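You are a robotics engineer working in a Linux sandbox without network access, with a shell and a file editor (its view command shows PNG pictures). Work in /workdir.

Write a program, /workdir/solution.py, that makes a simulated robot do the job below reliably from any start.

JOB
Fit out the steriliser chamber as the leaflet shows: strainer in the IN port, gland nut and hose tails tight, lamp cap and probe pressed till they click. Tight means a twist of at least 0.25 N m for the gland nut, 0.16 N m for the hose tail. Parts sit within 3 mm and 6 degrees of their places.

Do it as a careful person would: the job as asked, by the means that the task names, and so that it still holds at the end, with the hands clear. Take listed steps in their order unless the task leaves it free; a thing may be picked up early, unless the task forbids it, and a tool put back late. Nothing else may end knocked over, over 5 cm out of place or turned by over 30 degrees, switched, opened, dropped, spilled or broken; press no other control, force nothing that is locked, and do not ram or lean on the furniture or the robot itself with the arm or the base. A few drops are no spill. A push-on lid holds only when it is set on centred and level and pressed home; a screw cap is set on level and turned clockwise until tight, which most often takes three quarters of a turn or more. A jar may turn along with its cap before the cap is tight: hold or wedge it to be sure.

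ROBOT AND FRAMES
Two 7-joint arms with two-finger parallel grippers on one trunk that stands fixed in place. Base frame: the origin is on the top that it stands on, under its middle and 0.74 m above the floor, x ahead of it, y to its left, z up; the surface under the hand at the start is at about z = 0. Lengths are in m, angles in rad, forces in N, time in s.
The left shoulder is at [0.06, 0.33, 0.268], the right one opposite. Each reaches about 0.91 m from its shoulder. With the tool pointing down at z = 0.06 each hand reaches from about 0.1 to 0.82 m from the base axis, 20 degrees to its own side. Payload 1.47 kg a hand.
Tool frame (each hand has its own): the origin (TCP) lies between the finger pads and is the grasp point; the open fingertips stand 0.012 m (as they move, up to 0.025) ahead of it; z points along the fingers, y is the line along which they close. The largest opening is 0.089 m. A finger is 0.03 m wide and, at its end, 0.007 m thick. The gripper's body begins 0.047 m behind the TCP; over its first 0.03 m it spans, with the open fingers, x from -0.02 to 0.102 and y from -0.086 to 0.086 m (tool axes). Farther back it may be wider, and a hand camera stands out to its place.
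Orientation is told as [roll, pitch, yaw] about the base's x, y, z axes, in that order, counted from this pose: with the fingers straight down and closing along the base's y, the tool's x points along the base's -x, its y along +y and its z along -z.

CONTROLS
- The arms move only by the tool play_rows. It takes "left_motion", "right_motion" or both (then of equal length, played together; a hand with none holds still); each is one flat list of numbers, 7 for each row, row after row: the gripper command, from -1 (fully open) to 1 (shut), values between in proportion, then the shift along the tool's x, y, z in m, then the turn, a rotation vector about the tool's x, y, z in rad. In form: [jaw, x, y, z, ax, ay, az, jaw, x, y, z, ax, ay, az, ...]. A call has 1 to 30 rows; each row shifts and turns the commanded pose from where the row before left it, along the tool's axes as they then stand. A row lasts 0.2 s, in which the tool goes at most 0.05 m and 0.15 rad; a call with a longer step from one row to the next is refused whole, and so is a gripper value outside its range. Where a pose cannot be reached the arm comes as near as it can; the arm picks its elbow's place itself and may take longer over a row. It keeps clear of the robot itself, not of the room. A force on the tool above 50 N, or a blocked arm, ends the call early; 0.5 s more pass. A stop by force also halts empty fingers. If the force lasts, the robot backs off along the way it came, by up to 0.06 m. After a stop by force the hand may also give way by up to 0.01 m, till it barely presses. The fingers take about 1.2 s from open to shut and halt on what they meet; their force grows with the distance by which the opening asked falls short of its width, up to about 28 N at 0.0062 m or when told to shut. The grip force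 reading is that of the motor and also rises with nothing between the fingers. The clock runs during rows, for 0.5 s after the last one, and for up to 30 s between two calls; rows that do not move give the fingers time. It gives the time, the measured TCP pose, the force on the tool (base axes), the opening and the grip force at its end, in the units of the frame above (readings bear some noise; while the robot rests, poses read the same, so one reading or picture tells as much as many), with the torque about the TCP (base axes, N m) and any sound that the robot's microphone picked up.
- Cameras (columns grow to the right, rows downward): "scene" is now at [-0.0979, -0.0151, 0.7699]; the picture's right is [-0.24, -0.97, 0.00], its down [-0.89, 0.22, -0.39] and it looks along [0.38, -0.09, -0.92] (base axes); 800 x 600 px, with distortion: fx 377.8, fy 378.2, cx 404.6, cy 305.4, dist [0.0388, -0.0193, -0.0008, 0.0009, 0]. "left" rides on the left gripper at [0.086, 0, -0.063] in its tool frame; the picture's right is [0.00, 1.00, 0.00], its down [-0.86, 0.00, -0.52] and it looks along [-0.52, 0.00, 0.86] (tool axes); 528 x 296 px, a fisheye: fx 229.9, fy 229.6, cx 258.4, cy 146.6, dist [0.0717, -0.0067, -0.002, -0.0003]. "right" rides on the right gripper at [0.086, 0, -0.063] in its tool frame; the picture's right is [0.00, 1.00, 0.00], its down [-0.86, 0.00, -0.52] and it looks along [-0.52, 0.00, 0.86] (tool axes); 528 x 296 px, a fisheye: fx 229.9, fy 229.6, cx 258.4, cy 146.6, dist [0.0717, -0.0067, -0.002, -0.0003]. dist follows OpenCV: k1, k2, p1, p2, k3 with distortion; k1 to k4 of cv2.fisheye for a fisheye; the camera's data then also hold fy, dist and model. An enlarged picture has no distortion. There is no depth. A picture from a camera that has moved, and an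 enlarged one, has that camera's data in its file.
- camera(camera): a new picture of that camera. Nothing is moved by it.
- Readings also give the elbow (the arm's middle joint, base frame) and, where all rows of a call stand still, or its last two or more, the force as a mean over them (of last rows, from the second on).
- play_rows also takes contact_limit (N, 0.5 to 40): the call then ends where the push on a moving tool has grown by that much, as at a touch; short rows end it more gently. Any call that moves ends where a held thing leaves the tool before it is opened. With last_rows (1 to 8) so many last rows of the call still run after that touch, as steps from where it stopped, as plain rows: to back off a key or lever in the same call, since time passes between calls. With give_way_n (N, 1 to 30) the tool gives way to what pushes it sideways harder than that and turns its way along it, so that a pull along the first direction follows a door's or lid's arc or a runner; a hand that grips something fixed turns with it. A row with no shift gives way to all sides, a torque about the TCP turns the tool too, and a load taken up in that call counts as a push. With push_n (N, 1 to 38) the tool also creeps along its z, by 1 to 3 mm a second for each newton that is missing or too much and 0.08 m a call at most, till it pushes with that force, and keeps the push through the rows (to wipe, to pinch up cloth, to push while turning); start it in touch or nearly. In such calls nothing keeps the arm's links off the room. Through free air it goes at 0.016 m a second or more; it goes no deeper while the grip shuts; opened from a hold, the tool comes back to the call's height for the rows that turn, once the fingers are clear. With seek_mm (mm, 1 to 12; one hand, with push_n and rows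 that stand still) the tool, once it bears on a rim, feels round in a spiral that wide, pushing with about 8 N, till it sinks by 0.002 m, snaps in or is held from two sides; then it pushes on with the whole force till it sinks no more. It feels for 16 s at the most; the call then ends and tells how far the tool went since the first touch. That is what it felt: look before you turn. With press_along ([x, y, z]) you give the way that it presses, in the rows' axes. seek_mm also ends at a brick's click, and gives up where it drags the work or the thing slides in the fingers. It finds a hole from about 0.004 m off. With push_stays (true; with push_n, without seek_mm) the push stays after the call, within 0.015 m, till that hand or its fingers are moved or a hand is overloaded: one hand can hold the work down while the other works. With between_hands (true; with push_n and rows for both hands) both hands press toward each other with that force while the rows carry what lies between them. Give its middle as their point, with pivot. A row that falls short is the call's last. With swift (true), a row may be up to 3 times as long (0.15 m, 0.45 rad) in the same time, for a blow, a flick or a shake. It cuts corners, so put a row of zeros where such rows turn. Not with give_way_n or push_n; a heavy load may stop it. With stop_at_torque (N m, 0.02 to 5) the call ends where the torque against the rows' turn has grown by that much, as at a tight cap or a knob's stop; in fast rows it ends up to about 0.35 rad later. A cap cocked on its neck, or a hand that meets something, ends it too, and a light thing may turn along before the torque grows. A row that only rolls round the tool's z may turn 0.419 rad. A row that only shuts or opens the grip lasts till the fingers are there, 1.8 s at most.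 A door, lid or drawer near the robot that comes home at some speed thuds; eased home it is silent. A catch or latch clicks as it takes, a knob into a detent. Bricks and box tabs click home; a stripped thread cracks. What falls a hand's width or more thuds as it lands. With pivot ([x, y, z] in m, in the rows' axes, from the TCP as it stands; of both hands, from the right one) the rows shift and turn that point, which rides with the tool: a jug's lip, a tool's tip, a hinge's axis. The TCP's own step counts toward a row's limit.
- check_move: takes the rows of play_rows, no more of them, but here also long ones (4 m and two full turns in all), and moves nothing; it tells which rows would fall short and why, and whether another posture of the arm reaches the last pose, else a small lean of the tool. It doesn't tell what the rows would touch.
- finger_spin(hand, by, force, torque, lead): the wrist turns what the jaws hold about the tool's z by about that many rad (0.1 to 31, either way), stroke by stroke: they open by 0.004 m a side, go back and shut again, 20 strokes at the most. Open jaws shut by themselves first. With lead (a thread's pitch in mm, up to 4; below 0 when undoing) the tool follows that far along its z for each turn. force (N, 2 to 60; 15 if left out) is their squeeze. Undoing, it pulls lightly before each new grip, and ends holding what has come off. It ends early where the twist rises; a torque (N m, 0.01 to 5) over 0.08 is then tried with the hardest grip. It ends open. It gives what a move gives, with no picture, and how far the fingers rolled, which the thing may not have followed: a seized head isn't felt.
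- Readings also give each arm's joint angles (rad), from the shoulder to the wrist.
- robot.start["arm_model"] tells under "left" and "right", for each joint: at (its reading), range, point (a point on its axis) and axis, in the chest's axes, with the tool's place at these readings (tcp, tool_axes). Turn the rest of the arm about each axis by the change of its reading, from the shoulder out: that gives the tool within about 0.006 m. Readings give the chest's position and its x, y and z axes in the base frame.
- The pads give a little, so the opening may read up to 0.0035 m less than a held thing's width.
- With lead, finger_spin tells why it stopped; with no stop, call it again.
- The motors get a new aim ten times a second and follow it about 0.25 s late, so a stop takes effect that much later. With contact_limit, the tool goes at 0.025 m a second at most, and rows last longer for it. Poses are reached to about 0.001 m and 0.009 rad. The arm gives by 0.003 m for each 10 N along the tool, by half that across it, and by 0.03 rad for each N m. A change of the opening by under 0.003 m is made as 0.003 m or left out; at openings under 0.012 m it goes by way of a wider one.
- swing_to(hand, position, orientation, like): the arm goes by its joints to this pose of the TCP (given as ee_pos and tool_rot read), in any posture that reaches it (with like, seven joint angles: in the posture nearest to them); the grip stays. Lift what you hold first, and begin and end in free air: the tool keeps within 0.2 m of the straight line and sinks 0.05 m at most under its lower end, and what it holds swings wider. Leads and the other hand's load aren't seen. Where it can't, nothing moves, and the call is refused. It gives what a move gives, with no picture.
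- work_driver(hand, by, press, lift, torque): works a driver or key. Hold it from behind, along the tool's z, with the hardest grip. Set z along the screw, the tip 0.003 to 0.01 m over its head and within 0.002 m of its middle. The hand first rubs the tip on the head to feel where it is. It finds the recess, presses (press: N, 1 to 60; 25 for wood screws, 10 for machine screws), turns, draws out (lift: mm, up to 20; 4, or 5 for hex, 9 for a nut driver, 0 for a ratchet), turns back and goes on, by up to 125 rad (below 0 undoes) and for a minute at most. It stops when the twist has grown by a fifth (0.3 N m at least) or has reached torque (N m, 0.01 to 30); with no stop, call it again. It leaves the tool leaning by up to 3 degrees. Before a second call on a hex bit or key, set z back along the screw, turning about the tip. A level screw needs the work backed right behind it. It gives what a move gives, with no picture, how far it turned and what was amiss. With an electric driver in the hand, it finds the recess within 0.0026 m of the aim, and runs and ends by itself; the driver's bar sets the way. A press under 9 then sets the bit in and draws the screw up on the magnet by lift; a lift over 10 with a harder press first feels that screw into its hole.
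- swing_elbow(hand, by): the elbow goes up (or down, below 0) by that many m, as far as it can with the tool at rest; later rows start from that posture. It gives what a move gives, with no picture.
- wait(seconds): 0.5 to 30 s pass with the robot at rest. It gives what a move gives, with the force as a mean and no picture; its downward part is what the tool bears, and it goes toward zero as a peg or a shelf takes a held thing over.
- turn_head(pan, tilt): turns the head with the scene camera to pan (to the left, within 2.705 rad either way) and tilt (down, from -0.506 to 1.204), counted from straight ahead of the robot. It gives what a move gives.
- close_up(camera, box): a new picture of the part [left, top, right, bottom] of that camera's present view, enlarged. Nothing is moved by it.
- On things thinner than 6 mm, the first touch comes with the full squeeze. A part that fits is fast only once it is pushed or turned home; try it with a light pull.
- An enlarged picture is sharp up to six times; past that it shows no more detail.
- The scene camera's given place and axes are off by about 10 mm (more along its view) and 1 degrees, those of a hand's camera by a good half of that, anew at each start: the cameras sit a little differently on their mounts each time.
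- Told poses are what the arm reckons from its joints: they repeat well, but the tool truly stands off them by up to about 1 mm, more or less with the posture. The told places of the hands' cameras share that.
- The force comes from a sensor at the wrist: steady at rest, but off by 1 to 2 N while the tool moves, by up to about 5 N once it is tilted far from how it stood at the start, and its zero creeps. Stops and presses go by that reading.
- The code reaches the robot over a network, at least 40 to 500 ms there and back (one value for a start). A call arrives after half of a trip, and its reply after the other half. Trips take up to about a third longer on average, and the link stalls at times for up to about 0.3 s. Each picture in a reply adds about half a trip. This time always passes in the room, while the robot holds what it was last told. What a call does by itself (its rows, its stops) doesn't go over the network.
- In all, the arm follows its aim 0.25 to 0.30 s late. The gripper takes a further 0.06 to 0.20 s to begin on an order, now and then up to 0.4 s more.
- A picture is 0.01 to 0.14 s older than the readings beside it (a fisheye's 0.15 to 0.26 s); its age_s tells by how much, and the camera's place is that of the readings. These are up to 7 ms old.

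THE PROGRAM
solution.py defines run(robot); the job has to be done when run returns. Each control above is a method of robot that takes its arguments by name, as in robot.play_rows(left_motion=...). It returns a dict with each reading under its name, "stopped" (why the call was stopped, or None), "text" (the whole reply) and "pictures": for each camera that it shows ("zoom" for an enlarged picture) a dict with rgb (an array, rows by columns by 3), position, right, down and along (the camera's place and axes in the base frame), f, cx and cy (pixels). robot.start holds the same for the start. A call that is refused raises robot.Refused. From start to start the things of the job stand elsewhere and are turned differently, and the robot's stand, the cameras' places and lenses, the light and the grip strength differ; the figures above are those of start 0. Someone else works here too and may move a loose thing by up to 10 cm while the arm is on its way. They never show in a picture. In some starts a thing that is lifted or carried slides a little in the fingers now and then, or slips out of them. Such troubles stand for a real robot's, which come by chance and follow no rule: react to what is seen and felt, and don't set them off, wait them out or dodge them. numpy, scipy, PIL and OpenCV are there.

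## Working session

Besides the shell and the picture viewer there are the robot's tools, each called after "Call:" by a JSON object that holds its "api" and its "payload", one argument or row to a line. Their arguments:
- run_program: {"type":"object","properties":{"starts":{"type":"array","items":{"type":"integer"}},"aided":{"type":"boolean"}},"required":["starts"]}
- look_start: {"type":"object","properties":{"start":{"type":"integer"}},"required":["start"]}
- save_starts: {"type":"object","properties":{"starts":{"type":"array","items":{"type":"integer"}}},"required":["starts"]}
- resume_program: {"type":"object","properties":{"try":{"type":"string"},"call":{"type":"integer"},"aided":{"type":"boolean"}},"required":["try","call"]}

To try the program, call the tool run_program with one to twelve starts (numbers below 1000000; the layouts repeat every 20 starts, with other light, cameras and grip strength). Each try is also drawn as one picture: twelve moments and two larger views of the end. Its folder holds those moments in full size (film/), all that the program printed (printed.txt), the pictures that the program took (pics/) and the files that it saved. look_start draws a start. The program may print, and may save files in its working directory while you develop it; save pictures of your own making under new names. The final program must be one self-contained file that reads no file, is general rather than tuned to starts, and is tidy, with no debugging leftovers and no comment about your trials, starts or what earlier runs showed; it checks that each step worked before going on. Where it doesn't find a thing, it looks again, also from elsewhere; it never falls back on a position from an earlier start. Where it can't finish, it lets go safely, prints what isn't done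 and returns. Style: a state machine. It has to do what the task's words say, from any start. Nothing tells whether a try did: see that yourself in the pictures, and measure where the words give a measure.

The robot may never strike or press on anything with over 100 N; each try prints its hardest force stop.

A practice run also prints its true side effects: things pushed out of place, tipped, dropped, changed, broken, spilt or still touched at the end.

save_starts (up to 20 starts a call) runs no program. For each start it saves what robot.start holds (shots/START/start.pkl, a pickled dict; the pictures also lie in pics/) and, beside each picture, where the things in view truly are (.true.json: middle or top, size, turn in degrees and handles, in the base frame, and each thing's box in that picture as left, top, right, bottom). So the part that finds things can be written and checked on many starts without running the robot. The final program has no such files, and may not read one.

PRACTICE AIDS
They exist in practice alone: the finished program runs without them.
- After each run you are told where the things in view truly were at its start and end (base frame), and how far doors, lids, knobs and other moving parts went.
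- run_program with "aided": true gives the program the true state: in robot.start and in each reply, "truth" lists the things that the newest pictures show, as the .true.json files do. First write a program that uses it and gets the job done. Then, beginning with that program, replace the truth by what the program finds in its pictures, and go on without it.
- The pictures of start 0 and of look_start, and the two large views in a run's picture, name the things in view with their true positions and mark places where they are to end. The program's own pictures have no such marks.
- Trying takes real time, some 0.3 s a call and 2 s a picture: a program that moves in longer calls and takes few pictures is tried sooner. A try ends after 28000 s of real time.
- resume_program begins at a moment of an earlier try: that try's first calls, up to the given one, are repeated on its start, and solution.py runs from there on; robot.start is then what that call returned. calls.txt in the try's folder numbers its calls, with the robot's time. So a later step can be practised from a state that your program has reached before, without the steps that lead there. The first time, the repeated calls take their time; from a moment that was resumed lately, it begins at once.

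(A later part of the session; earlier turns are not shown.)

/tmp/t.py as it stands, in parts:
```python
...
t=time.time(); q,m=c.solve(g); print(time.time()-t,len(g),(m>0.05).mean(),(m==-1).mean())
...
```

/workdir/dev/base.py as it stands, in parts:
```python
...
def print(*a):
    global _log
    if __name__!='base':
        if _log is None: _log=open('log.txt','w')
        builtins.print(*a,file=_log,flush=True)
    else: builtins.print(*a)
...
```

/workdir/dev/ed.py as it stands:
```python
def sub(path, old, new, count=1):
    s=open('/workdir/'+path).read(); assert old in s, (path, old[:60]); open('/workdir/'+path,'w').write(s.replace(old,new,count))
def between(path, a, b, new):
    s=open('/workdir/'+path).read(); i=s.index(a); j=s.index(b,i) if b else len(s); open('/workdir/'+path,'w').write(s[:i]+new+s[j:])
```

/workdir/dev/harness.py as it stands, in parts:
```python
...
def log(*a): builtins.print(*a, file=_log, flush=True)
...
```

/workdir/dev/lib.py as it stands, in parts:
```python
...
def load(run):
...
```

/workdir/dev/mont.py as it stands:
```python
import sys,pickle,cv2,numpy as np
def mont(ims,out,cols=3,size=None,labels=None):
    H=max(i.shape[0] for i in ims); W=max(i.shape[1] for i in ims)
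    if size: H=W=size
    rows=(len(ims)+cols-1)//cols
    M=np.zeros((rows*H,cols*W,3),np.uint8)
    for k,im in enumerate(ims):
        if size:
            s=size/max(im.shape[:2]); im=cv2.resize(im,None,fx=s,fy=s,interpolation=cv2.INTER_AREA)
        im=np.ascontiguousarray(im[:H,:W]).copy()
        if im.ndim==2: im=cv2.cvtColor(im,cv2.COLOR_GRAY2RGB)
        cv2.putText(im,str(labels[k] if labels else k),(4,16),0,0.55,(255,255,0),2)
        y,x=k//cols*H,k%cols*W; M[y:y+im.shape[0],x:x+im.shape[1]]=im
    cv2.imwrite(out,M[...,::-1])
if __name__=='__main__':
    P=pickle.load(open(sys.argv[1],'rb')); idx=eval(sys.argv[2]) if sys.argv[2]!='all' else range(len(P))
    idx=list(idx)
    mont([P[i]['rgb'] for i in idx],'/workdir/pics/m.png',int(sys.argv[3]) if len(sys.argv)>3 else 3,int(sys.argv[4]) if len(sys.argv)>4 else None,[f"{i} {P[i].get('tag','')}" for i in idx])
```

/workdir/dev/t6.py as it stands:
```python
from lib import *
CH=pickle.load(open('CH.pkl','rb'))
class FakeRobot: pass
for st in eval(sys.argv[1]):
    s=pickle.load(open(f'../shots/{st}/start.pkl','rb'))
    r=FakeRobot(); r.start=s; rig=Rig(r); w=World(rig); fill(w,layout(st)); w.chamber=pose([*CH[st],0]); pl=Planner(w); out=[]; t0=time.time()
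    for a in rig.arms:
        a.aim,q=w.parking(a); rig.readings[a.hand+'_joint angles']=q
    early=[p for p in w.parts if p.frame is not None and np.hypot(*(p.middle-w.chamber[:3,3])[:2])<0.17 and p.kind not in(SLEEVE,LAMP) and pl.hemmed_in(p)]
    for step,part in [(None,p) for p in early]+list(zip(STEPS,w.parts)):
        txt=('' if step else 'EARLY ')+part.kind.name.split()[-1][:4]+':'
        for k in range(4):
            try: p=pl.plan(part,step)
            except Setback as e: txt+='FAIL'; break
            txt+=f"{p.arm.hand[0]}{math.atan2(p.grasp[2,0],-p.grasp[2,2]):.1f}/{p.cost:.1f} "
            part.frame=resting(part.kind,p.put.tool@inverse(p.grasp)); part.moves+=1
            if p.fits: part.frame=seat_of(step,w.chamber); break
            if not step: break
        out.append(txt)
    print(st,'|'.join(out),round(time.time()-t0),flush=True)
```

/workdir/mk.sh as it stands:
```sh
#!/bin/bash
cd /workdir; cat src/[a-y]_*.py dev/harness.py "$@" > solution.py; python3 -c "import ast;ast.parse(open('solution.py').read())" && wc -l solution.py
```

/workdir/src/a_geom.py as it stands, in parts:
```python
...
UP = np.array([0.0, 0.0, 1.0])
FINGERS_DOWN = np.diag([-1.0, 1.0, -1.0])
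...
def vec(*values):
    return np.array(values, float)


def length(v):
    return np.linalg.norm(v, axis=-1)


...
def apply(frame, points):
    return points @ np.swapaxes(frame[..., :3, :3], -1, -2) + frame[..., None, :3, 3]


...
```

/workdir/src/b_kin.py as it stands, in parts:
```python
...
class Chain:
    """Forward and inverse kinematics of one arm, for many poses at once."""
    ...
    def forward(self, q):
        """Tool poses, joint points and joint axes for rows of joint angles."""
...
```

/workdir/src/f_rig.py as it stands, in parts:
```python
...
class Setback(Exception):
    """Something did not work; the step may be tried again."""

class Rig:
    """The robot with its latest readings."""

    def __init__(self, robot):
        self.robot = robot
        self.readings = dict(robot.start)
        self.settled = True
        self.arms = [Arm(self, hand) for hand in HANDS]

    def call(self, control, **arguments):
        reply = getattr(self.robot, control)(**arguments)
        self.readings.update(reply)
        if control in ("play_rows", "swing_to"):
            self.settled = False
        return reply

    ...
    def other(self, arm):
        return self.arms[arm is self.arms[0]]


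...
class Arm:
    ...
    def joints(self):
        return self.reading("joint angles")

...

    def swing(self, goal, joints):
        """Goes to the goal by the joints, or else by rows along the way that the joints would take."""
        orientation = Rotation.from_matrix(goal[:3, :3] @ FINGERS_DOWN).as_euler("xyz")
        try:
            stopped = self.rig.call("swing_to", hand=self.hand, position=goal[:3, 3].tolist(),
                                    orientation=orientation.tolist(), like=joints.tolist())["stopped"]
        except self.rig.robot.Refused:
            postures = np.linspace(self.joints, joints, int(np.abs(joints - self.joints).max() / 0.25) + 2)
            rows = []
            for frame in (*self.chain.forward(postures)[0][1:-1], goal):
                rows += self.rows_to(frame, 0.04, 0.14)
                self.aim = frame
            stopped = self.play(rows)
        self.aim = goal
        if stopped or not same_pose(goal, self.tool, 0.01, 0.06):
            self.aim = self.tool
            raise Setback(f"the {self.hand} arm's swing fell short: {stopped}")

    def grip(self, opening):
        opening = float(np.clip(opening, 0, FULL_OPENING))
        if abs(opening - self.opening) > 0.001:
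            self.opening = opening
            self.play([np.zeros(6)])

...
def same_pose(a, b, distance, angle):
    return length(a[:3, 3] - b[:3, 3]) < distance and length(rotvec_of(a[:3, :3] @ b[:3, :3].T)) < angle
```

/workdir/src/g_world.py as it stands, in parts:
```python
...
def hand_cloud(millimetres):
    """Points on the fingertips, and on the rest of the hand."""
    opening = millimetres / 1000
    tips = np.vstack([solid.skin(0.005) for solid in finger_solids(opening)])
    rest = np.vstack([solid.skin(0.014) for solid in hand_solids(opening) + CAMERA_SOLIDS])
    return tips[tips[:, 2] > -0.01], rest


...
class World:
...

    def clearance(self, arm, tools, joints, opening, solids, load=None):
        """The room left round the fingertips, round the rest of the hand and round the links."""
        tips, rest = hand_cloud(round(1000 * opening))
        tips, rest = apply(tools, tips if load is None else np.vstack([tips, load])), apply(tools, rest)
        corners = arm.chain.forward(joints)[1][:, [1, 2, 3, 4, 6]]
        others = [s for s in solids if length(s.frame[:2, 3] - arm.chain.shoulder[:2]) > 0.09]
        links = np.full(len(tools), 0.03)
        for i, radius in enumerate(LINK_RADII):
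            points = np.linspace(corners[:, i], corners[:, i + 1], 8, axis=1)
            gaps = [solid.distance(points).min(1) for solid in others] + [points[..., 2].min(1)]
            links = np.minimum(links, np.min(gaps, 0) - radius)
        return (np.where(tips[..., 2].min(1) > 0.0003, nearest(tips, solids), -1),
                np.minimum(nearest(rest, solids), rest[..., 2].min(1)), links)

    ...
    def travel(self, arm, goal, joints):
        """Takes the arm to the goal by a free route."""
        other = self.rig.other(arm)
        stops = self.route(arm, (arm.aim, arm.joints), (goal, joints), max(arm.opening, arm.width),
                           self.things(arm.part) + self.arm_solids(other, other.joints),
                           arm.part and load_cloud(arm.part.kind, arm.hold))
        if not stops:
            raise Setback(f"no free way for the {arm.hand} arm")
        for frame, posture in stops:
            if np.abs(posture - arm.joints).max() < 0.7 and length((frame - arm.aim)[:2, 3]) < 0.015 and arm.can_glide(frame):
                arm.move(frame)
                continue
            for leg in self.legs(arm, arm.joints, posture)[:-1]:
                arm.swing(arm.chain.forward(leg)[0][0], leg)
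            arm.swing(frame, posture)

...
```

```bash
cd /workdir && ls runs/014_start2 runs/014_start2/film; cat runs/014_start2/printed.txt | cut -c1-300 | head; grep -A14 "PLAN hose" runs/014_start2/log.txt | grep -v check_move | cut -c1-200 | head -30
```

```text
runs/014_start2:
calls.txt
film
film.png
log.txt
pics
pics.pkl
printed.txt
solution.py

runs/014_start2/film:
00_0s.png
01_14s.png
02_27s.png
03_40s.png
04_55s.png
05_67s.png
06_79s.png
07_92s.png
08_104s.png
09_116s.png
10_134s.png
11_144s.png
PLAN hose tail left tilt -0.56 cost 3.1 fits False take [ 36.6 -97.2  28.6] put [ 430.9 -310.9   30.8]
  # 36 92.2 swing r   p [503.6, -314.4, 385.8] [-0.004, 0.0, 2.141] F [0.3, 0.1, 0.0] T [-0.01, 0.04, 0.0] w 0.0325 0.1 
SWING right ok 7.4 from [1.12, -0.05, -0.11, 2.46, -0.0, 0.73, 2.07] to [0.04, -0.1, 0.0, 1.7, 0.0, 1.54, 1.04] dev [0.01, -0.0, -0.01, 0.0, 0.0, -0.0, -0.0] goal [503.6, -314.0, 385.5] miss 0.5
  # 37 94.3 swing r   p [237.9, -641.6, 317.6] [0.002, 0.001, 2.089] F [0.1, -0.2, -0.3] T [0.03, 0.02, 0.0] w 0.0325 0.0 
SWING right ok 2.1 from [0.05, -0.1, -0.01, 1.7, 0.0, 1.54, 1.03] to [-1.05, -0.4, 0.0, 2.18, 0.0, 1.37, -0.0] dev [0.0, -0.01, -0.0, 0.01, -0.0, -0.0, 0.0] goal [239.1, -642.3, 317.9] miss 1.4
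  # 38 95.3 play_ l (1, [0.0, 0.0, 0.0], [0.0, 0.0, 0.0])  p [239.8, 642.6, 317.9] [-0.002, -0.004, -2.091] F [-0.2, 0.3, 0.2] T [-0.04, -0.03, 0.0] w 0.0521 0.1 left joints allow a turn about the too
  # 39 98.5 swing l   p [501.3, 276.7, 385.2] [-0.006, 0.002, 1.689] F [0.2, 0.0, 0.0] T [0.0, 0.02, 0.0] w 0.0521 0.0 
SWING left ok 3.2 from [-1.05, -0.4, 0.0, 2.17, -0.0, 1.37, 0.0] to [0.12, -0.1, 0.0, 1.7, 0.0, 1.54, -1.33] dev [-0.05, -0.0, 0.05, 0.0, 0.0, -0.01, -0.01] goal [500.9, 276.5, 385.4] miss 0.5
  # 40 101.6 swing l   p [37.2, -97.1, 88.5] [-0.007, 1.013, -0.562] F [1.7, -0.1, 0.6] T [-0.04, 0.07, 0.1] w 0.0521 0.1 
SWING left ok 3.1 from [0.07, -0.1, 0.05, 1.7, 0.0, 1.53, -1.34] to [1.29, 0.64, -0.0, 1.74, 0.6, 1.62, -2.66] dev [-0.03, 0.0, 0.03, 0.0, -0.01, -0.01, 0.01] goal [36.6, -97.2, 88.6] miss 0.6
  # 41 103.7 swing l   p [432.8, -310.5, 361.6] [-0.002, -0.557, -0.787] F [-0.7, 0.6, -0.6] T [-0.12, -0.13, 0.0] w 0.0521 0.2 
SWING left ok 2.1 from [1.26, 0.64, 0.03, 1.74, 0.59, 1.61, -2.66] to [0.93, 0.58, 0.26, 1.09, -0.38, 0.97, -2.69] dev [-0.02, 0.01, 0.03, -0.01, -0.01, 0.01, -0.0] goal [430.9, -310.9, 360.8] miss 2.
  # 43 107.2 play_ l (10, [148.7, 0.0, 237.2], [0.0, 0.0, 0.0])  p [430.8, -310.1, 81.1] [0.0, -0.558, -0.789] F [-0.3, 0.4, -0.4] T [-0.06, -0.06, 0.0] w 0.0521 0.0 left joints allow a turn about the
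PLAN hose tail right tilt 1.02 cost 1.8 fits False take [ 296.4 -333.8   31.5] put [ 384.1 -335.3   27.8]
  # 45 113.2 play_ l (10, [-148.7, 0.0, -237.2], [0.0, 0.0, 0.0])  p [430.5, -310.8, 361.0] [-0.002, -0.558, -0.789] F [-0.6, 0.3, -0.2] T [-0.05, -0.1, 0.01] w 0.0521 0.0 left joints allow a turn abo
  # 46 116.3 swing l   p [624.5, 326.5, 362.1] [-0.276, -0.134, 1.684] F [-1.1, 0.1, 0.7] T [-0.04, -0.13, -0.03] w 0.0521 0.1 
SWING left ok 3.1 from [0.88, 0.58, 0.33, 1.09, -0.42, 0.98, -2.67] to [-0.08, 0.09, 0.16, 1.63, -0.21, 1.18, -1.34] dev [0.07, 0.0, -0.07, -0.0, 0.01, 0.0, -0.0] goal [624.2, 327.2, 362.3] miss 0.8
  # 47 119.4 swing l   p [239.6, 642.3, 317.9] [-0.002, 0.004, -2.096] F [-0.3, -0.3, 0.2] T [0.04, -0.04, 0.0] w 0.0521 0.0 
SWING left ok 3.1 from [-0.02, 0.09, 0.09, 1.63, -0.2, 1.18, -1.34] to [-1.05, -0.4, 0.0, 2.18, -0.0, 1.37, -0.0] dev [0.01, -0.0, -0.0, 0.0, -0.0, -0.0, 0.0] goal [239.2, 642.3, 317.9] miss 0.4
  # 48 120.6 play_ r (1, [0.0, 0.0, 0.0], [0.0, 0.0, 0.0])  p [239.3, -641.5, 318.0] [0.0, 0.001, 2.091] F [0.1, -0.1, -0.5] T [0.01, 0.0, 0.0] w 0.0524 0.0 right joints allow a turn about the tool's 
  # 49 123.3 swing r   p [296.5, -334.3, 91.6] [-0.003, -0.548, 2.76] F [0.0, 0.2, -0.2] T [-0.02, 0.03, 0.04] w 0.0524 0.1 
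SWING right ok 2.7 from [-1.04, -0.41, -0.0, 2.18, -0.0, 1.37, 0.0] to [-0.13, -0.1, -0.01, 2.58, 0.14, 1.2, 0.16] dev [0.0, -0.0, -0.0, 0.0, 0.0, -0.0, -0.0] goal [296.4, -333.8, 91.5] miss 0.5
  # 50 127.6 swing r   p [384.3, -335.9, 77.9] [-0.004, 1.019, -1.312] F [0.0, 0.1, -0.1] T [0.0, 0.06, 0.06] w 0.0524 0.0 
SWING right ok 4.3 from [-0.13, -0.1, -0.01, 2.58, 0.14, 1.2, 0.16] to [-0.48, 0.35, -0.01, 2.27, 0.69, 1.41, -2.76] dev [-0.01, 0.0, 0.01, -0.0, -0.01, -0.0, 0.01] goal [384.1, -335.3, 77.8] miss 0.6
PLAN temperature probe right tilt 1.57 cost 2.6 fits False take [118.4 130.9  27. ] put [ 448.7 -315.    27. ]
  # 51 133.7 play_ r (1, [0.0, 0.0, 0.0], [0.0, 0.0, 0.0])  p [384.2, -335.8, 77.9] [-0.005, 1.019, -1.314] F [0.3, 0.2, 0.2] T [-0.04, 0.06, 0.09] w 0.0392 0.1 right joints allow a turn about the too
  # 52 136.2 swing r   p [365.6, -172.6, 287.3] [-0.007, -0.002, -1.142] F [0.1, -0.1, -0.3] T [0.02, 0.01, 0.0] w 0.0392 0.0 
```

View /workdir/runs/014_start2/film.png

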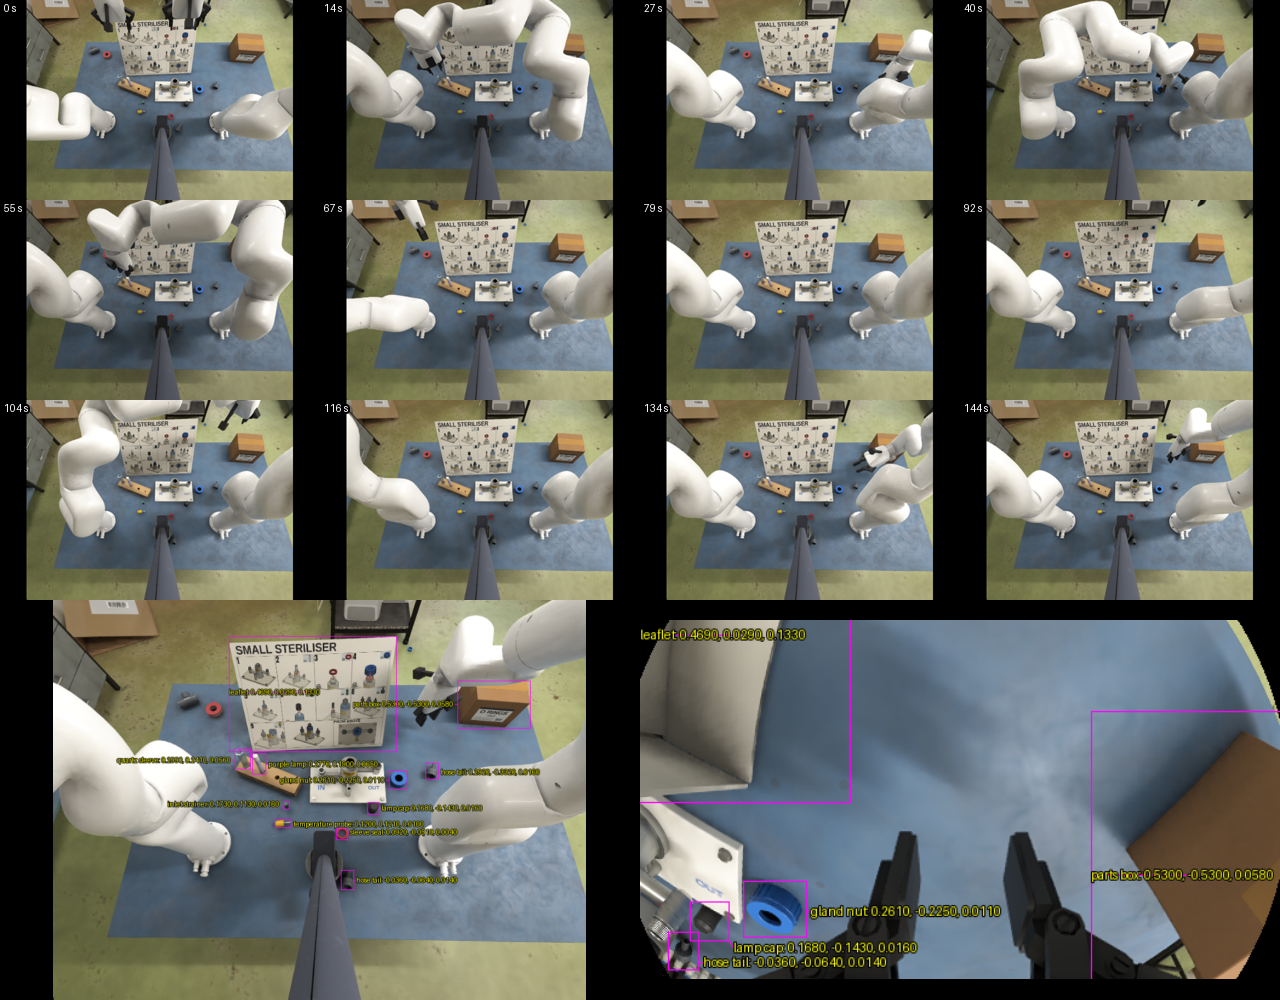

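```bash
cd /workdir && sed -n 36,44p runs/014_start2/calls.txt | cut -c1-250; cat > dev/x4.py <<'E'
def run(robot):
    def tail():
        r = robot.camera(camera='scene'); T = r['truth'] + robot.camera(camera='left')['truth']
        log(r['time'], r['left_ee_pos'], [(t['centre'], t['yaw'], t['tilt']) for t in T if t['name'] == 'hose tail' and t['centre'][0] < 0.15])
    tail()
    for z in (0.30, 0.20, 0.15, 0.12, 0.0886):
        try: robot.swing_to(hand='left', position=[0.0366, -0.0972, z], orientation=[-0.007, 1.013, -0.562], like=[1.29, 0.64, -0.0, 1.74, 0.6, 1.62, -2.66])
        except robot.Refused as e: log(e)
        tail(); robot.wait(seconds=1); tail()
E
./mk.sh dev/x4.py
```

```text
36 92.2 s swing_to
37 94.3 s swing_to
38 95.3 s play_rows
39 98.5 s swing_to
40 101.6 s swing_to
41 103.7 s swing_to
42 103.8 s check_move
43 107.2 s play_rows
44 110.4 s check_move
1423 solution.py
```

Call:
{"api": "resume_program", "payload": {
  "try": "014_start2",
  "call": 39,
  "aided": true
}}

```text
start 2: the program crashed; ended at 99 s after 2 calls; force stops 0; side effects: none; picture: runs/015_start2/film.png
truly, at the start (base frame, m): quartz sleeve middle [0.299, 0.241, 0.056], turned -113.0 degrees; sleeve seal middle [0.092, -0.051, 0.004], turned -86.0 degrees; purple lamp middle [0.277, 0.19, 0.065], turned -113.0 degrees; inlet strainer middle [0.173, 0.113, 0.016], turned -166.0 degrees; gland nut middle [0.261, -0.225, 0.011], turned -98.0 degrees; lamp cap middle [0.168, -0.143, 0.016], turned 165.0 degrees; hose tail middle [0.03, -0.093, 0.016], turned -32.0 degrees; hose tail middle [0.292, -0.332, 0.016], turned -22.0 degrees; temperature probe middle [0.12, 0.121, 0.01], turned -81.0 degrees; leaflet middle [0.469, 0.029, 0.133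], turned -87.0 degrees; lamp block middle [0.27, 0.172, 0.014], turned -113.0 degrees; thread tape middle [0.52, 0.38, 0.008], turned -90.0 degrees; pipe tee middle [0.558, 0.474, 0.013], turned -60.0 degrees
truly, at the end (base frame, m): quartz sleeve middle [0.299, 0.241, 0.056], turned -113.0 degrees; sleeve seal middle [0.092, -0.051, 0.004], turned -86.0 degrees; purple lamp middle [0.277, 0.19, 0.065], turned -113.0 degrees; inlet strainer middle [0.173, 0.113, 0.016], turned -166.0 degrees; gland nut middle [0.261, -0.225, 0.011], turned -98.0 degrees; lamp cap middle [0.168, -0.143, 0.016], turned 165.0 degrees; hose tail middle [0.03, -0.093, 0.016], turned -32.0 degrees; hose tail middle [0.292, -0.332, 0.016], turned -22.0 degrees; temperature probe middle [0.12, 0.121, 0.01], turned -81.0 degrees; thread tape middle [0.52, 0.38, 0.008], turned -90.0 degrees; leaflet middle [0.469, 0.029, 0.133], turned -87.0 degrees; parts box middle [0.53, -0.53, 0.058], turned -96.0 degrees; pipe tee middle [0.558, 0.474, 0.013], turned -60.0 degrees
Traceback (most recent call last):
  File "solution.py", line 1419, in run
    tail()
    ~~~~^^
  File "solution.py", line 1418, in tail
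    log(r['time'], r['left_ee_pos'], [(t['centre'], t['yaw'], t['tilt']) for t in T if t['name'] == 'hose tail' and t['centre'][0] < 0.15])
        ~^^^^^^^^
KeyError: 'time'
```

```bash
cd /workdir && cat runs/015*/log.txt
```

```text
(no output)
```

```bash
cd /workdir && sed -i "s/log(r\['time'\], r\['left_ee_pos'\], /log(/" dev/x4.py && ./mk.sh dev/x4.py
```

```text
1423 solution.py
```

Call:
{"api": "resume_program", "payload": {
  "try": "014_start2",
  "call": 39,
  "aided": true
}}

```text
start 2: the program ran to its end; ended at 116 s after 32 calls; force stops 0; side effects: none; picture: runs/016_start2/film.png
truly, at the start (base frame, m): quartz sleeve middle [0.299, 0.241, 0.056], turned -113.0 degrees; sleeve seal middle [0.092, -0.051, 0.004], turned -86.0 degrees; purple lamp middle [0.277, 0.19, 0.065], turned -113.0 degrees; inlet strainer middle [0.173, 0.113, 0.016], turned -166.0 degrees; gland nut middle [0.261, -0.225, 0.011], turned -98.0 degrees; lamp cap middle [0.168, -0.143, 0.016], turned 165.0 degrees; hose tail middle [0.03, -0.093, 0.016], turned -32.0 degrees; hose tail middle [0.292, -0.332, 0.016], turned -22.0 degrees; temperature probe middle [0.12, 0.121, 0.01], turned -81.0 degrees; leaflet middle [0.469, 0.029, 0.133], turned -87.0 degrees; lamp block middle [0.27, 0.172, 0.014], turned -113.0 degrees; thread tape middle [0.52, 0.38, 0.008], turned -90.0 degrees; pipe tee middle [0.558, 0.474, 0.013], turned -60.0 degrees
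truly, at the end (base frame, m): quartz sleeve middle [0.299, 0.241, 0.056], turned -113.0 degrees; sleeve seal middle [0.092, -0.051, 0.004], turned -86.0 degrees; purple lamp middle [0.277, 0.19, 0.065], turned -113.0 degrees; inlet strainer middle [0.173, 0.113, 0.016], turned -166.0 degrees; gland nut middle [0.261, -0.225, 0.011], turned -98.0 degrees; hose tail middle [0.03, -0.093, 0.016], turned -32.0 degrees; hose tail middle [0.292, -0.332, 0.016], turned -22.0 degrees; temperature probe middle [0.12, 0.121, 0.01], turned -81.0 degrees; lamp block middle [0.27, 0.172, 0.014], turned -113.0 degrees; parts box middle [0.53, -0.53, 0.058], turned -96.0 degrees; leaflet middle [0.469, 0.029, 0.133], turned -87.0 degrees
```

```bash
cd /workdir && cat runs/016*/log.txt
```

```text
[([0.03, -0.093, 0.016], -32.0, 90), ([0.03, -0.093, 0.016], -32.0, 90)]
it found no way there; nothing moved
[([0.03, -0.093, 0.016], -32.0, 90), ([0.03, -0.093, 0.016], -32.0, 90)]
[([0.03, -0.093, 0.016], -32.0, 90), ([0.03, -0.093, 0.016], -32.0, 90)]
[([0.03, -0.093, 0.016], -32.0, 90), ([0.03, -0.093, 0.016], -32.0, 90)]
[([0.03, -0.093, 0.016], -32.0, 90), ([0.03, -0.093, 0.016], -32.0, 90)]
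[([0.03, -0.093, 0.016], -32.0, 90), ([0.03, -0.093, 0.016], -32.0, 90)]
[([0.03, -0.093, 0.016], -32.0, 90), ([0.03, -0.093, 0.016], -32.0, 90)]
[([0.03, -0.093, 0.016], -32.0, 90), ([0.03, -0.093, 0.016], -32.0, 90)]
[([0.03, -0.093, 0.016], -32.0, 90), ([0.03, -0.093, 0.016], -32.0, 90)]
[([0.03, -0.093, 0.016], -32.0, 90), ([0.03, -0.093, 0.016], -32.0, 90)]
[([0.03, -0.093, 0.016], -32.0, 90), ([0.03, -0.093, 0.016], -32.0, 90)]
```

```bash
cd /workdir && sed -i "s/for z in (0.30, 0.20, 0.15, 0.12, 0.0886)/for z in (0.10,)/" dev/x4.py && ./mk.sh dev/x4.py; cd dev; python3 - <<'E'
from lib import *
s=pickle.load(open('../shots/2/start.pkl','rb')); C=Chain('left',s)
Q=np.linspace([0.07,-0.1,0.05,1.7,0.0,1.53,-1.34],[1.29,0.64,-0.0,1.74,0.6,1.62,-2.66],11); T=C.forward(Q)[0]
tips,rest=hand_cloud(52)
for t in T[5:]: print(t[:3,3].round(3), apply(t,tips)[:,2].min().round(3), apply(t,rest)[:,2].min().round(3))
E
```

```text
1423 solution.py
[ 0.352 -0.014  0.222] 0.188 0.214
[ 0.295 -0.052  0.193] 0.159 0.183
[ 0.234 -0.079  0.165] 0.132 0.155
[ 0.169 -0.096  0.138] 0.107 0.129
[ 0.102 -0.102  0.113] 0.085 0.105
[ 0.036 -0.097  0.088] 0.064 0.084
```

Call:
{"api": "resume_program", "payload": {
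  "try": "014_start2",
  "call": 39,
  "aided": true
}}

```text
start 2: the program ran to its end; ended at 104 s after 8 calls; force stops 0; side effects: none; picture: runs/017_start2/film.png
truly, at the start (base frame, m): quartz sleeve middle [0.299, 0.241, 0.056], turned -113.0 degrees; sleeve seal middle [0.092, -0.051, 0.004], turned -86.0 degrees; purple lamp middle [0.277, 0.19, 0.065], turned -113.0 degrees; inlet strainer middle [0.173, 0.113, 0.016], turned -166.0 degrees; gland nut middle [0.261, -0.225, 0.011], turned -98.0 degrees; lamp cap middle [0.168, -0.143, 0.016], turned 165.0 degrees; hose tail middle [0.03, -0.093, 0.016], turned -32.0 degrees; hose tail middle [0.292, -0.332, 0.016], turned -22.0 degrees; temperature probe middle [0.12, 0.121, 0.01], turned -81.0 degrees; leaflet middle [0.469, 0.029, 0.133], turned -87.0 degrees; lamp block middle [0.27, 0.172, 0.014], turned -113.0 degrees; thread tape middle [0.52, 0.38, 0.008], turned -90.0 degrees; pipe tee middle [0.558, 0.474, 0.013], turned -60.0 degrees
truly, at the end (base frame, m): quartz sleeve middle [0.299, 0.241, 0.056], turned -113.0 degrees; sleeve seal middle [0.092, -0.051, 0.004], turned -86.0 degrees; purple lamp middle [0.277, 0.19, 0.065], turned -113.0 degrees; inlet strainer middle [0.173, 0.113, 0.016], turned -166.0 degrees; gland nut middle [0.261, -0.225, 0.011], turned -98.0 degrees; hose tail middle [0.03, -0.093, 0.016], turned -32.0 degrees; hose tail middle [0.292, -0.332, 0.016], turned -22.0 degrees; temperature probe middle [0.12, 0.121, 0.01], turned -81.0 degrees; lamp block middle [0.27, 0.172, 0.014], turned -113.0 degrees; parts box middle [0.53, -0.53, 0.058], turned -96.0 degrees; leaflet middle [0.469, 0.029, 0.133], turned -87.0 degrees
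```

```bash
cd /workdir && ls runs/017_start2/film; cat > dev/x4.py <<'E'
def run(robot):
    r = robot.swing_to(hand='left', position=[0.0366, -0.0972, 0.0886], orientation=[-0.0, 1.013, -0.56], like=[1.29, 0.64, -0.0, 1.74, 0.6, 1.62, -2.66])
    log(r['text'])
E
./mk.sh dev/x4.py
```

```text
00_95s.png
01_95s.png
02_99s.png
03_99s.png
04_99s.png
05_102s.png
06_102s.png
07_104s.png
08_104s.png
09_104s.png
10_104s.png
11_104s.png
1417 solution.py
```

Call:
{"api": "resume_program", "payload": {
  "try": "014_start2",
  "call": 39,
  "aided": true
}}

```text
start 2: the program ran to its end; ended at 102 s after 1 calls; force stops 0; side effects: none; picture: runs/018_start2/film.png
truly, at the start (base frame, m): quartz sleeve middle [0.299, 0.241, 0.056], turned -113.0 degrees; sleeve seal middle [0.092, -0.051, 0.004], turned -86.0 degrees; purple lamp middle [0.277, 0.19, 0.065], turned -113.0 degrees; inlet strainer middle [0.173, 0.113, 0.016], turned -166.0 degrees; gland nut middle [0.261, -0.225, 0.011], turned -98.0 degrees; lamp cap middle [0.168, -0.143, 0.016], turned 165.0 degrees; hose tail middle [0.03, -0.093, 0.016], turned -32.0 degrees; hose tail middle [0.292, -0.332, 0.016], turned -22.0 degrees; temperature probe middle [0.12, 0.121, 0.01], turned -81.0 degrees; leaflet middle [0.469, 0.029, 0.133], turned -87.0 degrees; lamp block middle [0.27, 0.172, 0.014], turned -113.0 degrees; thread tape middle [0.52, 0.38, 0.008], turned -90.0 degrees; pipe tee middle [0.558, 0.474, 0.013], turned -60.0 degrees
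truly, at the end (base frame, m): quartz sleeve middle [0.299, 0.241, 0.056], turned -113.0 degrees; sleeve seal middle [0.092, -0.051, 0.004], turned -86.0 degrees; purple lamp middle [0.277, 0.19, 0.065], turned -113.0 degrees; inlet strainer middle [0.173, 0.113, 0.016], turned -166.0 degrees; gland nut middle [0.261, -0.225, 0.011], turned -98.0 degrees; hose tail middle [0.03, -0.093, 0.016], turned -32.0 degrees; hose tail middle [0.292, -0.332, 0.016], turned -22.0 degrees; temperature probe middle [0.12, 0.121, 0.01], turned -81.0 degrees; lamp block middle [0.27, 0.172, 0.014], turned -113.0 degrees; parts box middle [0.53, -0.53, 0.058], turned -96.0 degrees; leaflet middle [0.469, 0.029, 0.133], turned -87.0 degrees
```

```bash
cd /workdir && cat > dev/x4.py <<'E'
def run(robot):
    def tail():
        T = robot.camera(camera='scene')['truth']
        log([(t['centre'], t['yaw'], t['tilt']) for t in T if t['name'] == 'hose tail' and t['centre'][0] < 0.15])
    tail()
    r = robot.swing_to(hand='left', position=[0.4309, -0.3109, 0.3608], orientation=[-0.0, -0.557, -0.787], like=[0.93, 0.58, 0.26, 1.09, -0.38, 0.97, -2.69])
    log(r['text']); tail()
E
./mk.sh dev/x4.py; cd dev; python3 - <<'E'
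from lib import *
s=pickle.load(open('../shots/2/start.pkl','rb')); C=Chain('left',s)
Q=np.linspace([1.26,0.64,0.03,1.74,0.59,1.61,-2.66],[0.93,0.58,0.26,1.09,-0.38,0.97,-2.69],11); T=C.forward(Q)[0]
tips,rest=hand_cloud(52)
for t in T[:6]: print(t[:3,3].round(3), apply(t,tips)[:,2].min().round(3), apply(t,rest)[:,2].min().round(3))
E
```

```text
1421 solution.py
[ 0.038 -0.099  0.089] 0.064 0.083
[ 0.074 -0.123  0.089] 0.062 0.085
[ 0.111 -0.15   0.094] 0.066 0.093
[ 0.151 -0.177  0.106] 0.077 0.106
[ 0.192 -0.204  0.123] 0.094 0.127
[ 0.234 -0.231  0.147] 0.12 0.153
```

Call:
{"api": "resume_program", "payload": {
  "try": "014_start2",
  "call": 40,
  "aided": true
}}

```text
start 2: the program ran to its end; ended at 104 s after 3 calls; force stops 0; side effects: none; picture: runs/019_start2/film.png
truly, at the start (base frame, m): quartz sleeve middle [0.299, 0.241, 0.056], turned -113.0 degrees; sleeve seal middle [0.092, -0.051, 0.004], turned -86.0 degrees; purple lamp middle [0.277, 0.19, 0.065], turned -113.0 degrees; inlet strainer middle [0.173, 0.113, 0.016], turned -166.0 degrees; gland nut middle [0.261, -0.225, 0.011], turned -98.0 degrees; lamp cap middle [0.168, -0.143, 0.016], turned 165.0 degrees; hose tail middle [0.03, -0.093, 0.016], turned -32.0 degrees; hose tail middle [0.292, -0.332, 0.016], turned -22.0 degrees; temperature probe middle [0.12, 0.121, 0.01], turned -81.0 degrees; leaflet middle [0.469, 0.029, 0.133], turned -87.0 degrees; lamp block middle [0.27, 0.172, 0.014], turned -113.0 degrees; thread tape middle [0.52, 0.38, 0.008], turned -90.0 degrees; pipe tee middle [0.558, 0.474, 0.013], turned -60.0 degrees
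truly, at the end (base frame, m): quartz sleeve middle [0.299, 0.241, 0.056], turned -113.0 degrees; sleeve seal middle [0.092, -0.051, 0.004], turned -86.0 degrees; purple lamp middle [0.277, 0.19, 0.065], turned -113.0 degrees; inlet strainer middle [0.173, 0.113, 0.016], turned -166.0 degrees; gland nut middle [0.261, -0.225, 0.011], turned -98.0 degrees; lamp cap middle [0.168, -0.143, 0.016], turned 165.0 degrees; hose tail middle [-0.036, -0.064, 0.014], turned 68.0 degrees; hose tail middle [0.292, -0.332, 0.016], turned -22.0 degrees; temperature probe middle [0.12, 0.121, 0.01], turned -81.0 degrees; parts box middle [0.53, -0.53, 0.058], turned -96.0 degrees; leaflet middle [0.469, 0.029, 0.133], turned -87.0 degrees
```

```bash
cd /workdir && cat runs/019*/log.txt | cut -c1-200 | grep -v "^right\|^chest\|^head"
```

```text
[([-0.036, -0.064, 0.014], 68.0, 111)]
time: 103.7
left_ee_pos: [0.4326, -0.3103, 0.3606]
left_tool_rot: [-0.002, -0.555, -0.787]
left_contact_force: [-0.7, 0.6, -0.8]
left_wrist_torque: [-0.12, -0.14, 0.0]
left_grip_width: 0.0521
left_finger_force: 0.0
left_joint angles: [0.916, 0.585, 0.274, 1.08, -0.38, 0.983, -2.693]
left_elbow: [0.1728, 0.16, 0.4841]
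[([-0.036, -0.064, 0.014], 68.0, 111)]
```

```bash
cd /workdir/dev && python3 - <<'E'
from ed import *
between('src/f_rig.py','    def swing(self','    def grip','''    def swing(self, goal, joints):
        orientation = Rotation.from_matrix(goal[:3, :3] @ FINGERS_DOWN).as_euler("xyz")
        try:
            stopped = self.rig.call("swing_to", hand=self.hand, position=goal[:3, 3].tolist(),
                                    orientation=orientation.tolist(), like=joints.tolist())["stopped"]
        except self.rig.robot.Refused as refusal:
            raise Unreachable(f"the {self.hand} arm cannot swing there: {refusal}")
        self.aim = goal
        if stopped or not same_pose(goal, self.tool, 0.01, 0.06):
            self.aim = self.tool
            raise Unreachable(f"the {self.hand} arm's swing fell short: {stopped}")

''')
sub('src/f_rig.py','class Rig:','''class Unreachable(Setback):
    """The arm did not get where it was sent."""


class Rig:''')
sub('src/g_world.py','''        corners = arm.chain.forward(joints)[1][:, [1, 2, 3, 4, 6]]
        others = [s for s in solids if length(s.frame[:2, 3] - arm.chain.shoulder[:2]) > 0.09]
        links = np.full(len(tools), 0.03)
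''','''        corners = arm.chain.forward(joints)[1][:, [1, 2, 3, 4, 6]]
        others = [s for s in solids if length(s.frame[:2, 3] - arm.chain.shoulder[:2]) > 0.09]
        links = self.leeway(arm, corners, tools)
''')
sub('src/g_world.py','''    def clearance(self''','''    def leeway(self, arm, corners, tools):
        """How much farther the arm stays from the other's shoulder and from its own foot than the robot demands."""
        corners = np.concatenate([corners[:, 2:], tools[:, None, :3, 3]], 1)
        points = np.linspace(corners[:, :-1], corners[:, 1:], 6, axis=1).reshape(len(tools), -1, 1, 3)
        shoulder = self.rig.other(arm).chain.shoulder
        across = length(points - np.linspace(shoulder, shoulder * [0.3, 0.8, 1] + UP * 0.18, 4)).min((1, 2)) - 0.205
        hand = apply(tools, np.array([[0, 0, 0], [0, 0, -0.1], [0, 0, -0.2], [0.092, 0, -0.08]]))
        foot = (length(hand[..., :2] - arm.chain.shoulder[:2]) - vec(0.115, 0.115, 0.115, 0.165)).min(1)
        return np.minimum(np.minimum(across, foot), 0.03)

    def clearance(self''')
sub('src/g_world.py','raise Setback(f"no free way','raise Unreachable(f"no free way')
E
(python3 t6.py "range(0,10)" > /tmp/a.txt &) ; python3 t6.py "range(10,20)" > /tmp/b.txt; sleep 20; cat /tmp/a.txt /tmp/b.txt
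```

```text
0 slee:l0.0/1.9 |seal:r0.0/1.4 |nut:r-0.5/1.2 r0.0/1.8 |lamp:l0.0/1.1 |cap:r0.0/1.9 |stra:l-0.6/1.6 r0.0/2.1 |tail:r1.0/2.5 r0.0/2.1 |tail:l1.3/2.2 l1.0/2.1 r0.0/1.6 |prob:r-1.0/2.1  26
1 slee:l0.0/1.6 |seal:l0.0/1.5 |nut:r0.0/1.1 |lamp:l0.0/1.1 |cap:r0.0/1.1 |stra:r0.0/2.2 |tail:l1.6/3.6 l1.0/1.8 l0.0/2.2 |tail:r-1.8/1.5 r1.0/1.8 r0.0/1.2 |prob:r-1.0/2.2  25
2 slee:r0.0/1.9 |seal:r-0.3/2.0 r0.0/2.0 |nut:l0.0/1.5 |lamp:r0.0/1.3 |cap:l0.2/2.6 r0.0/1.0 |stra:r0.0/2.2 |tail:r-0.6/3.5 r0.0/2.5 |tail:r1.0/1.8 r0.0/1.3 |prob:l-1.8/2.2 r-1.0/2.1  30
3 slee:l0.0/1.6 |seal:r0.0/1.6 |nut:l0.0/1.4 |lamp:l0.0/1.1 |cap:r0.0/1.5 |stra:r0.0/2.1 |tail:r1.0/2.2 r0.0/1.8 |tail:r1.0/1.9 r0.0/1.0 |prob:r-1.0/1.9  11
4 EARLY tail:l1.0/5.0 |slee:l0.0/1.7 |seal:l0.0/1.6 |nut:r-0.5/1.1 r0.0/1.7 |lamp:l0.0/1.2 |cap:r-0.5/1.6 r0.0/1.8 |stra:r0.0/2.2 |tail:r1.0/1.8 r0.0/1.8 |tail:l0.0/1.4 |prob:r-1.0/1.8  30
5 slee:l0.0/2.7 |seal:r0.0/1.2 |nut:r0.0/1.5 |lamp:r0.0/1.2 |cap:r0.0/2.0 |stra:r0.0/1.9 |tail:r1.0/3.4 r0.0/2.0 |tail:r1.0/2.4 r0.0/1.9 |prob:l1.0/2.4  15
6 slee:l0.0/1.6 |seal:r-0.5/1.3 r0.0/1.7 |nut:r-0.5/1.3 r0.0/1.8 |lamp:l0.0/1.1 |cap:FAIL|stra:l0.0/2.2 |tail:l1.0/1.8 l0.0/1.6 |tail:r1.0/2.3 r0.0/1.0 |prob:l1.0/2.2  17
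7 slee:l0.0/2.6 |seal:r-0.5/2.8 r0.0/1.8 |nut:r0.0/1.1 |lamp:l0.0/1.9 |cap:r-0.6/2.6 r0.0/1.8 |stra:l0.0/1.9 |tail:r-1.8/1.8 r1.0/1.5 r0.0/1.7 |tail:l1.8/2.1 r1.0/1.9 r0.0/1.0 |prob:l1.0/2.2  26
8 slee:l0.0/1.7 |seal:r-0.5/3.0 r0.0/1.8 |nut:r-0.5/2.2 r0.0/1.6 |lamp:l0.0/1.2 |cap:r0.0/1.0 |stra:l0.0/2.3 |tail:r1.0/1.6 r0.0/1.8 |tail:r1.0/1.5 r0.0/1.1 |prob:r-1.0/1.8  14
9 slee:r0.0/1.7 |seal:r0.0/1.3 |nut:r0.0/1.0 |lamp:r0.0/1.2 |cap:r0.0/1.1 |stra:r0.0/2.1 |tail:r1.0/2.6 r0.0/1.8 |tail:r-2.1/1.9 r1.0/2.6 r0.0/1.0 |prob:l1.1/3.8  24
10 slee:l0.0/1.4 |seal:l0.3/3.0 l0.0/1.3 |nut:r-0.5/1.8 l0.0/1.4 |lamp:l0.0/1.1 |cap:r-0.5/1.2 r0.0/1.9 |stra:l0.0/1.8 |tail:l1.0/2.8 l0.0/2.0 |tail:l1.0/1.7 r0.0/1.2 |prob:r1.6/1.5 l-1.0/1.8  28
11 slee:r0.0/2.3 |seal:FAIL|nut:r0.3/2.5 r0.0/1.1 |lamp:r0.0/1.3 |cap:r0.0/1.0 |stra:l0.0/2.1 |tail:l1.3/2.4 l1.0/1.8 l0.0/2.0 |tail:l1.8/3.1 r1.0/1.8 r0.0/1.1 |prob:l-1.0/1.9  33
12 slee:l0.0/1.7 |seal:r-0.5/1.7 r0.0/1.9 |nut:r0.0/1.0 |lamp:l0.0/1.2 |cap:r0.0/2.1 |stra:r0.0/2.1 |tail:r1.0/1.5 r0.0/1.8 |tail:r-0.6/3.5 r0.0/1.6 |prob:l-1.0/2.1  15
13 slee:r0.0/1.9 |seal:r0.0/1.5 |nut:r0.0/1.9 |lamp:r0.0/1.3 |cap:r0.0/1.8 |stra:r0.0/2.5 |tail:r1.3/1.2 l1.0/2.0 l0.0/2.3 |tail:r1.6/1.5 r1.0/1.7 r0.0/1.0 |prob:l1.0/1.9  25
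14 slee:l0.0/1.7 |seal:r-0.5/1.6 r0.0/1.9 |nut:l0.0/1.3 |lamp:l0.0/1.1 |cap:r0.0/1.1 |stra:l-0.6/1.4 l0.0/2.5 |tail:r1.6/1.9 r1.0/2.0 l0.0/2.4 |tail:r1.6/3.3 r1.0/1.8 r0.0/1.0 |prob:r-1.6/1.4 r-1.0/1.8  40
15 slee:l0.0/1.6 |seal:r0.0/2.7 |nut:r-0.5/1.8 r0.0/1.9 |lamp:l0.0/1.1 |cap:r0.0/1.3 |stra:l0.0/1.9 |tail:r2.1/2.8 r-0.6/2.5 r0.0/1.9 |tail:r1.0/1.8 r0.0/1.1 |prob:l-1.6/1.4 l-1.0/2.0  26
16 slee:l0.0/1.9 |seal:l0.0/2.0 |nut:r-0.5/2.5 r0.0/1.9 |lamp:l0.0/1.5 |cap:r0.0/1.3 |stra:l0.0/1.8 |tail:l1.0/2.2 l0.0/1.8 |tail:l1.0/2.9 r0.0/1.4 |prob:r1.0/1.9  17
17 slee:l0.0/1.7 |seal:r0.0/1.2 |nut:r0.0/1.5 |lamp:r0.0/1.2 |cap:r-0.6/2.8 r0.0/1.6 |stra:l0.0/2.1 |tail:r-2.1/2.5 r1.0/2.0 r0.0/1.6 |tail:r1.0/1.8 r0.0/1.4 |prob:l1.0/1.7  24
18 slee:l0.0/1.8 |seal:r0.0/1.6 |nut:r0.0/1.1 |lamp:l0.0/1.3 |cap:l0.0/1.5 |stra:l0.0/2.9 |tail:l1.0/2.0 r0.0/1.8 |tail:l1.0/2.7 r0.0/1.7 |prob:r1.6/1.7 r1.0/1.9  16
19 EARLY prob:FAIL|slee:r0.0/1.8 |seal:r0.0/1.3 |nut:r0.0/1.9 |lamp:r0.0/1.2 |cap:r0.0/1.3 |stra:r0.0/2.2 |tail:l-0.6/1.8 r0.0/1.8 |tail:l1.0/3.1 r0.0/0.9 |prob:FAIL 26
```

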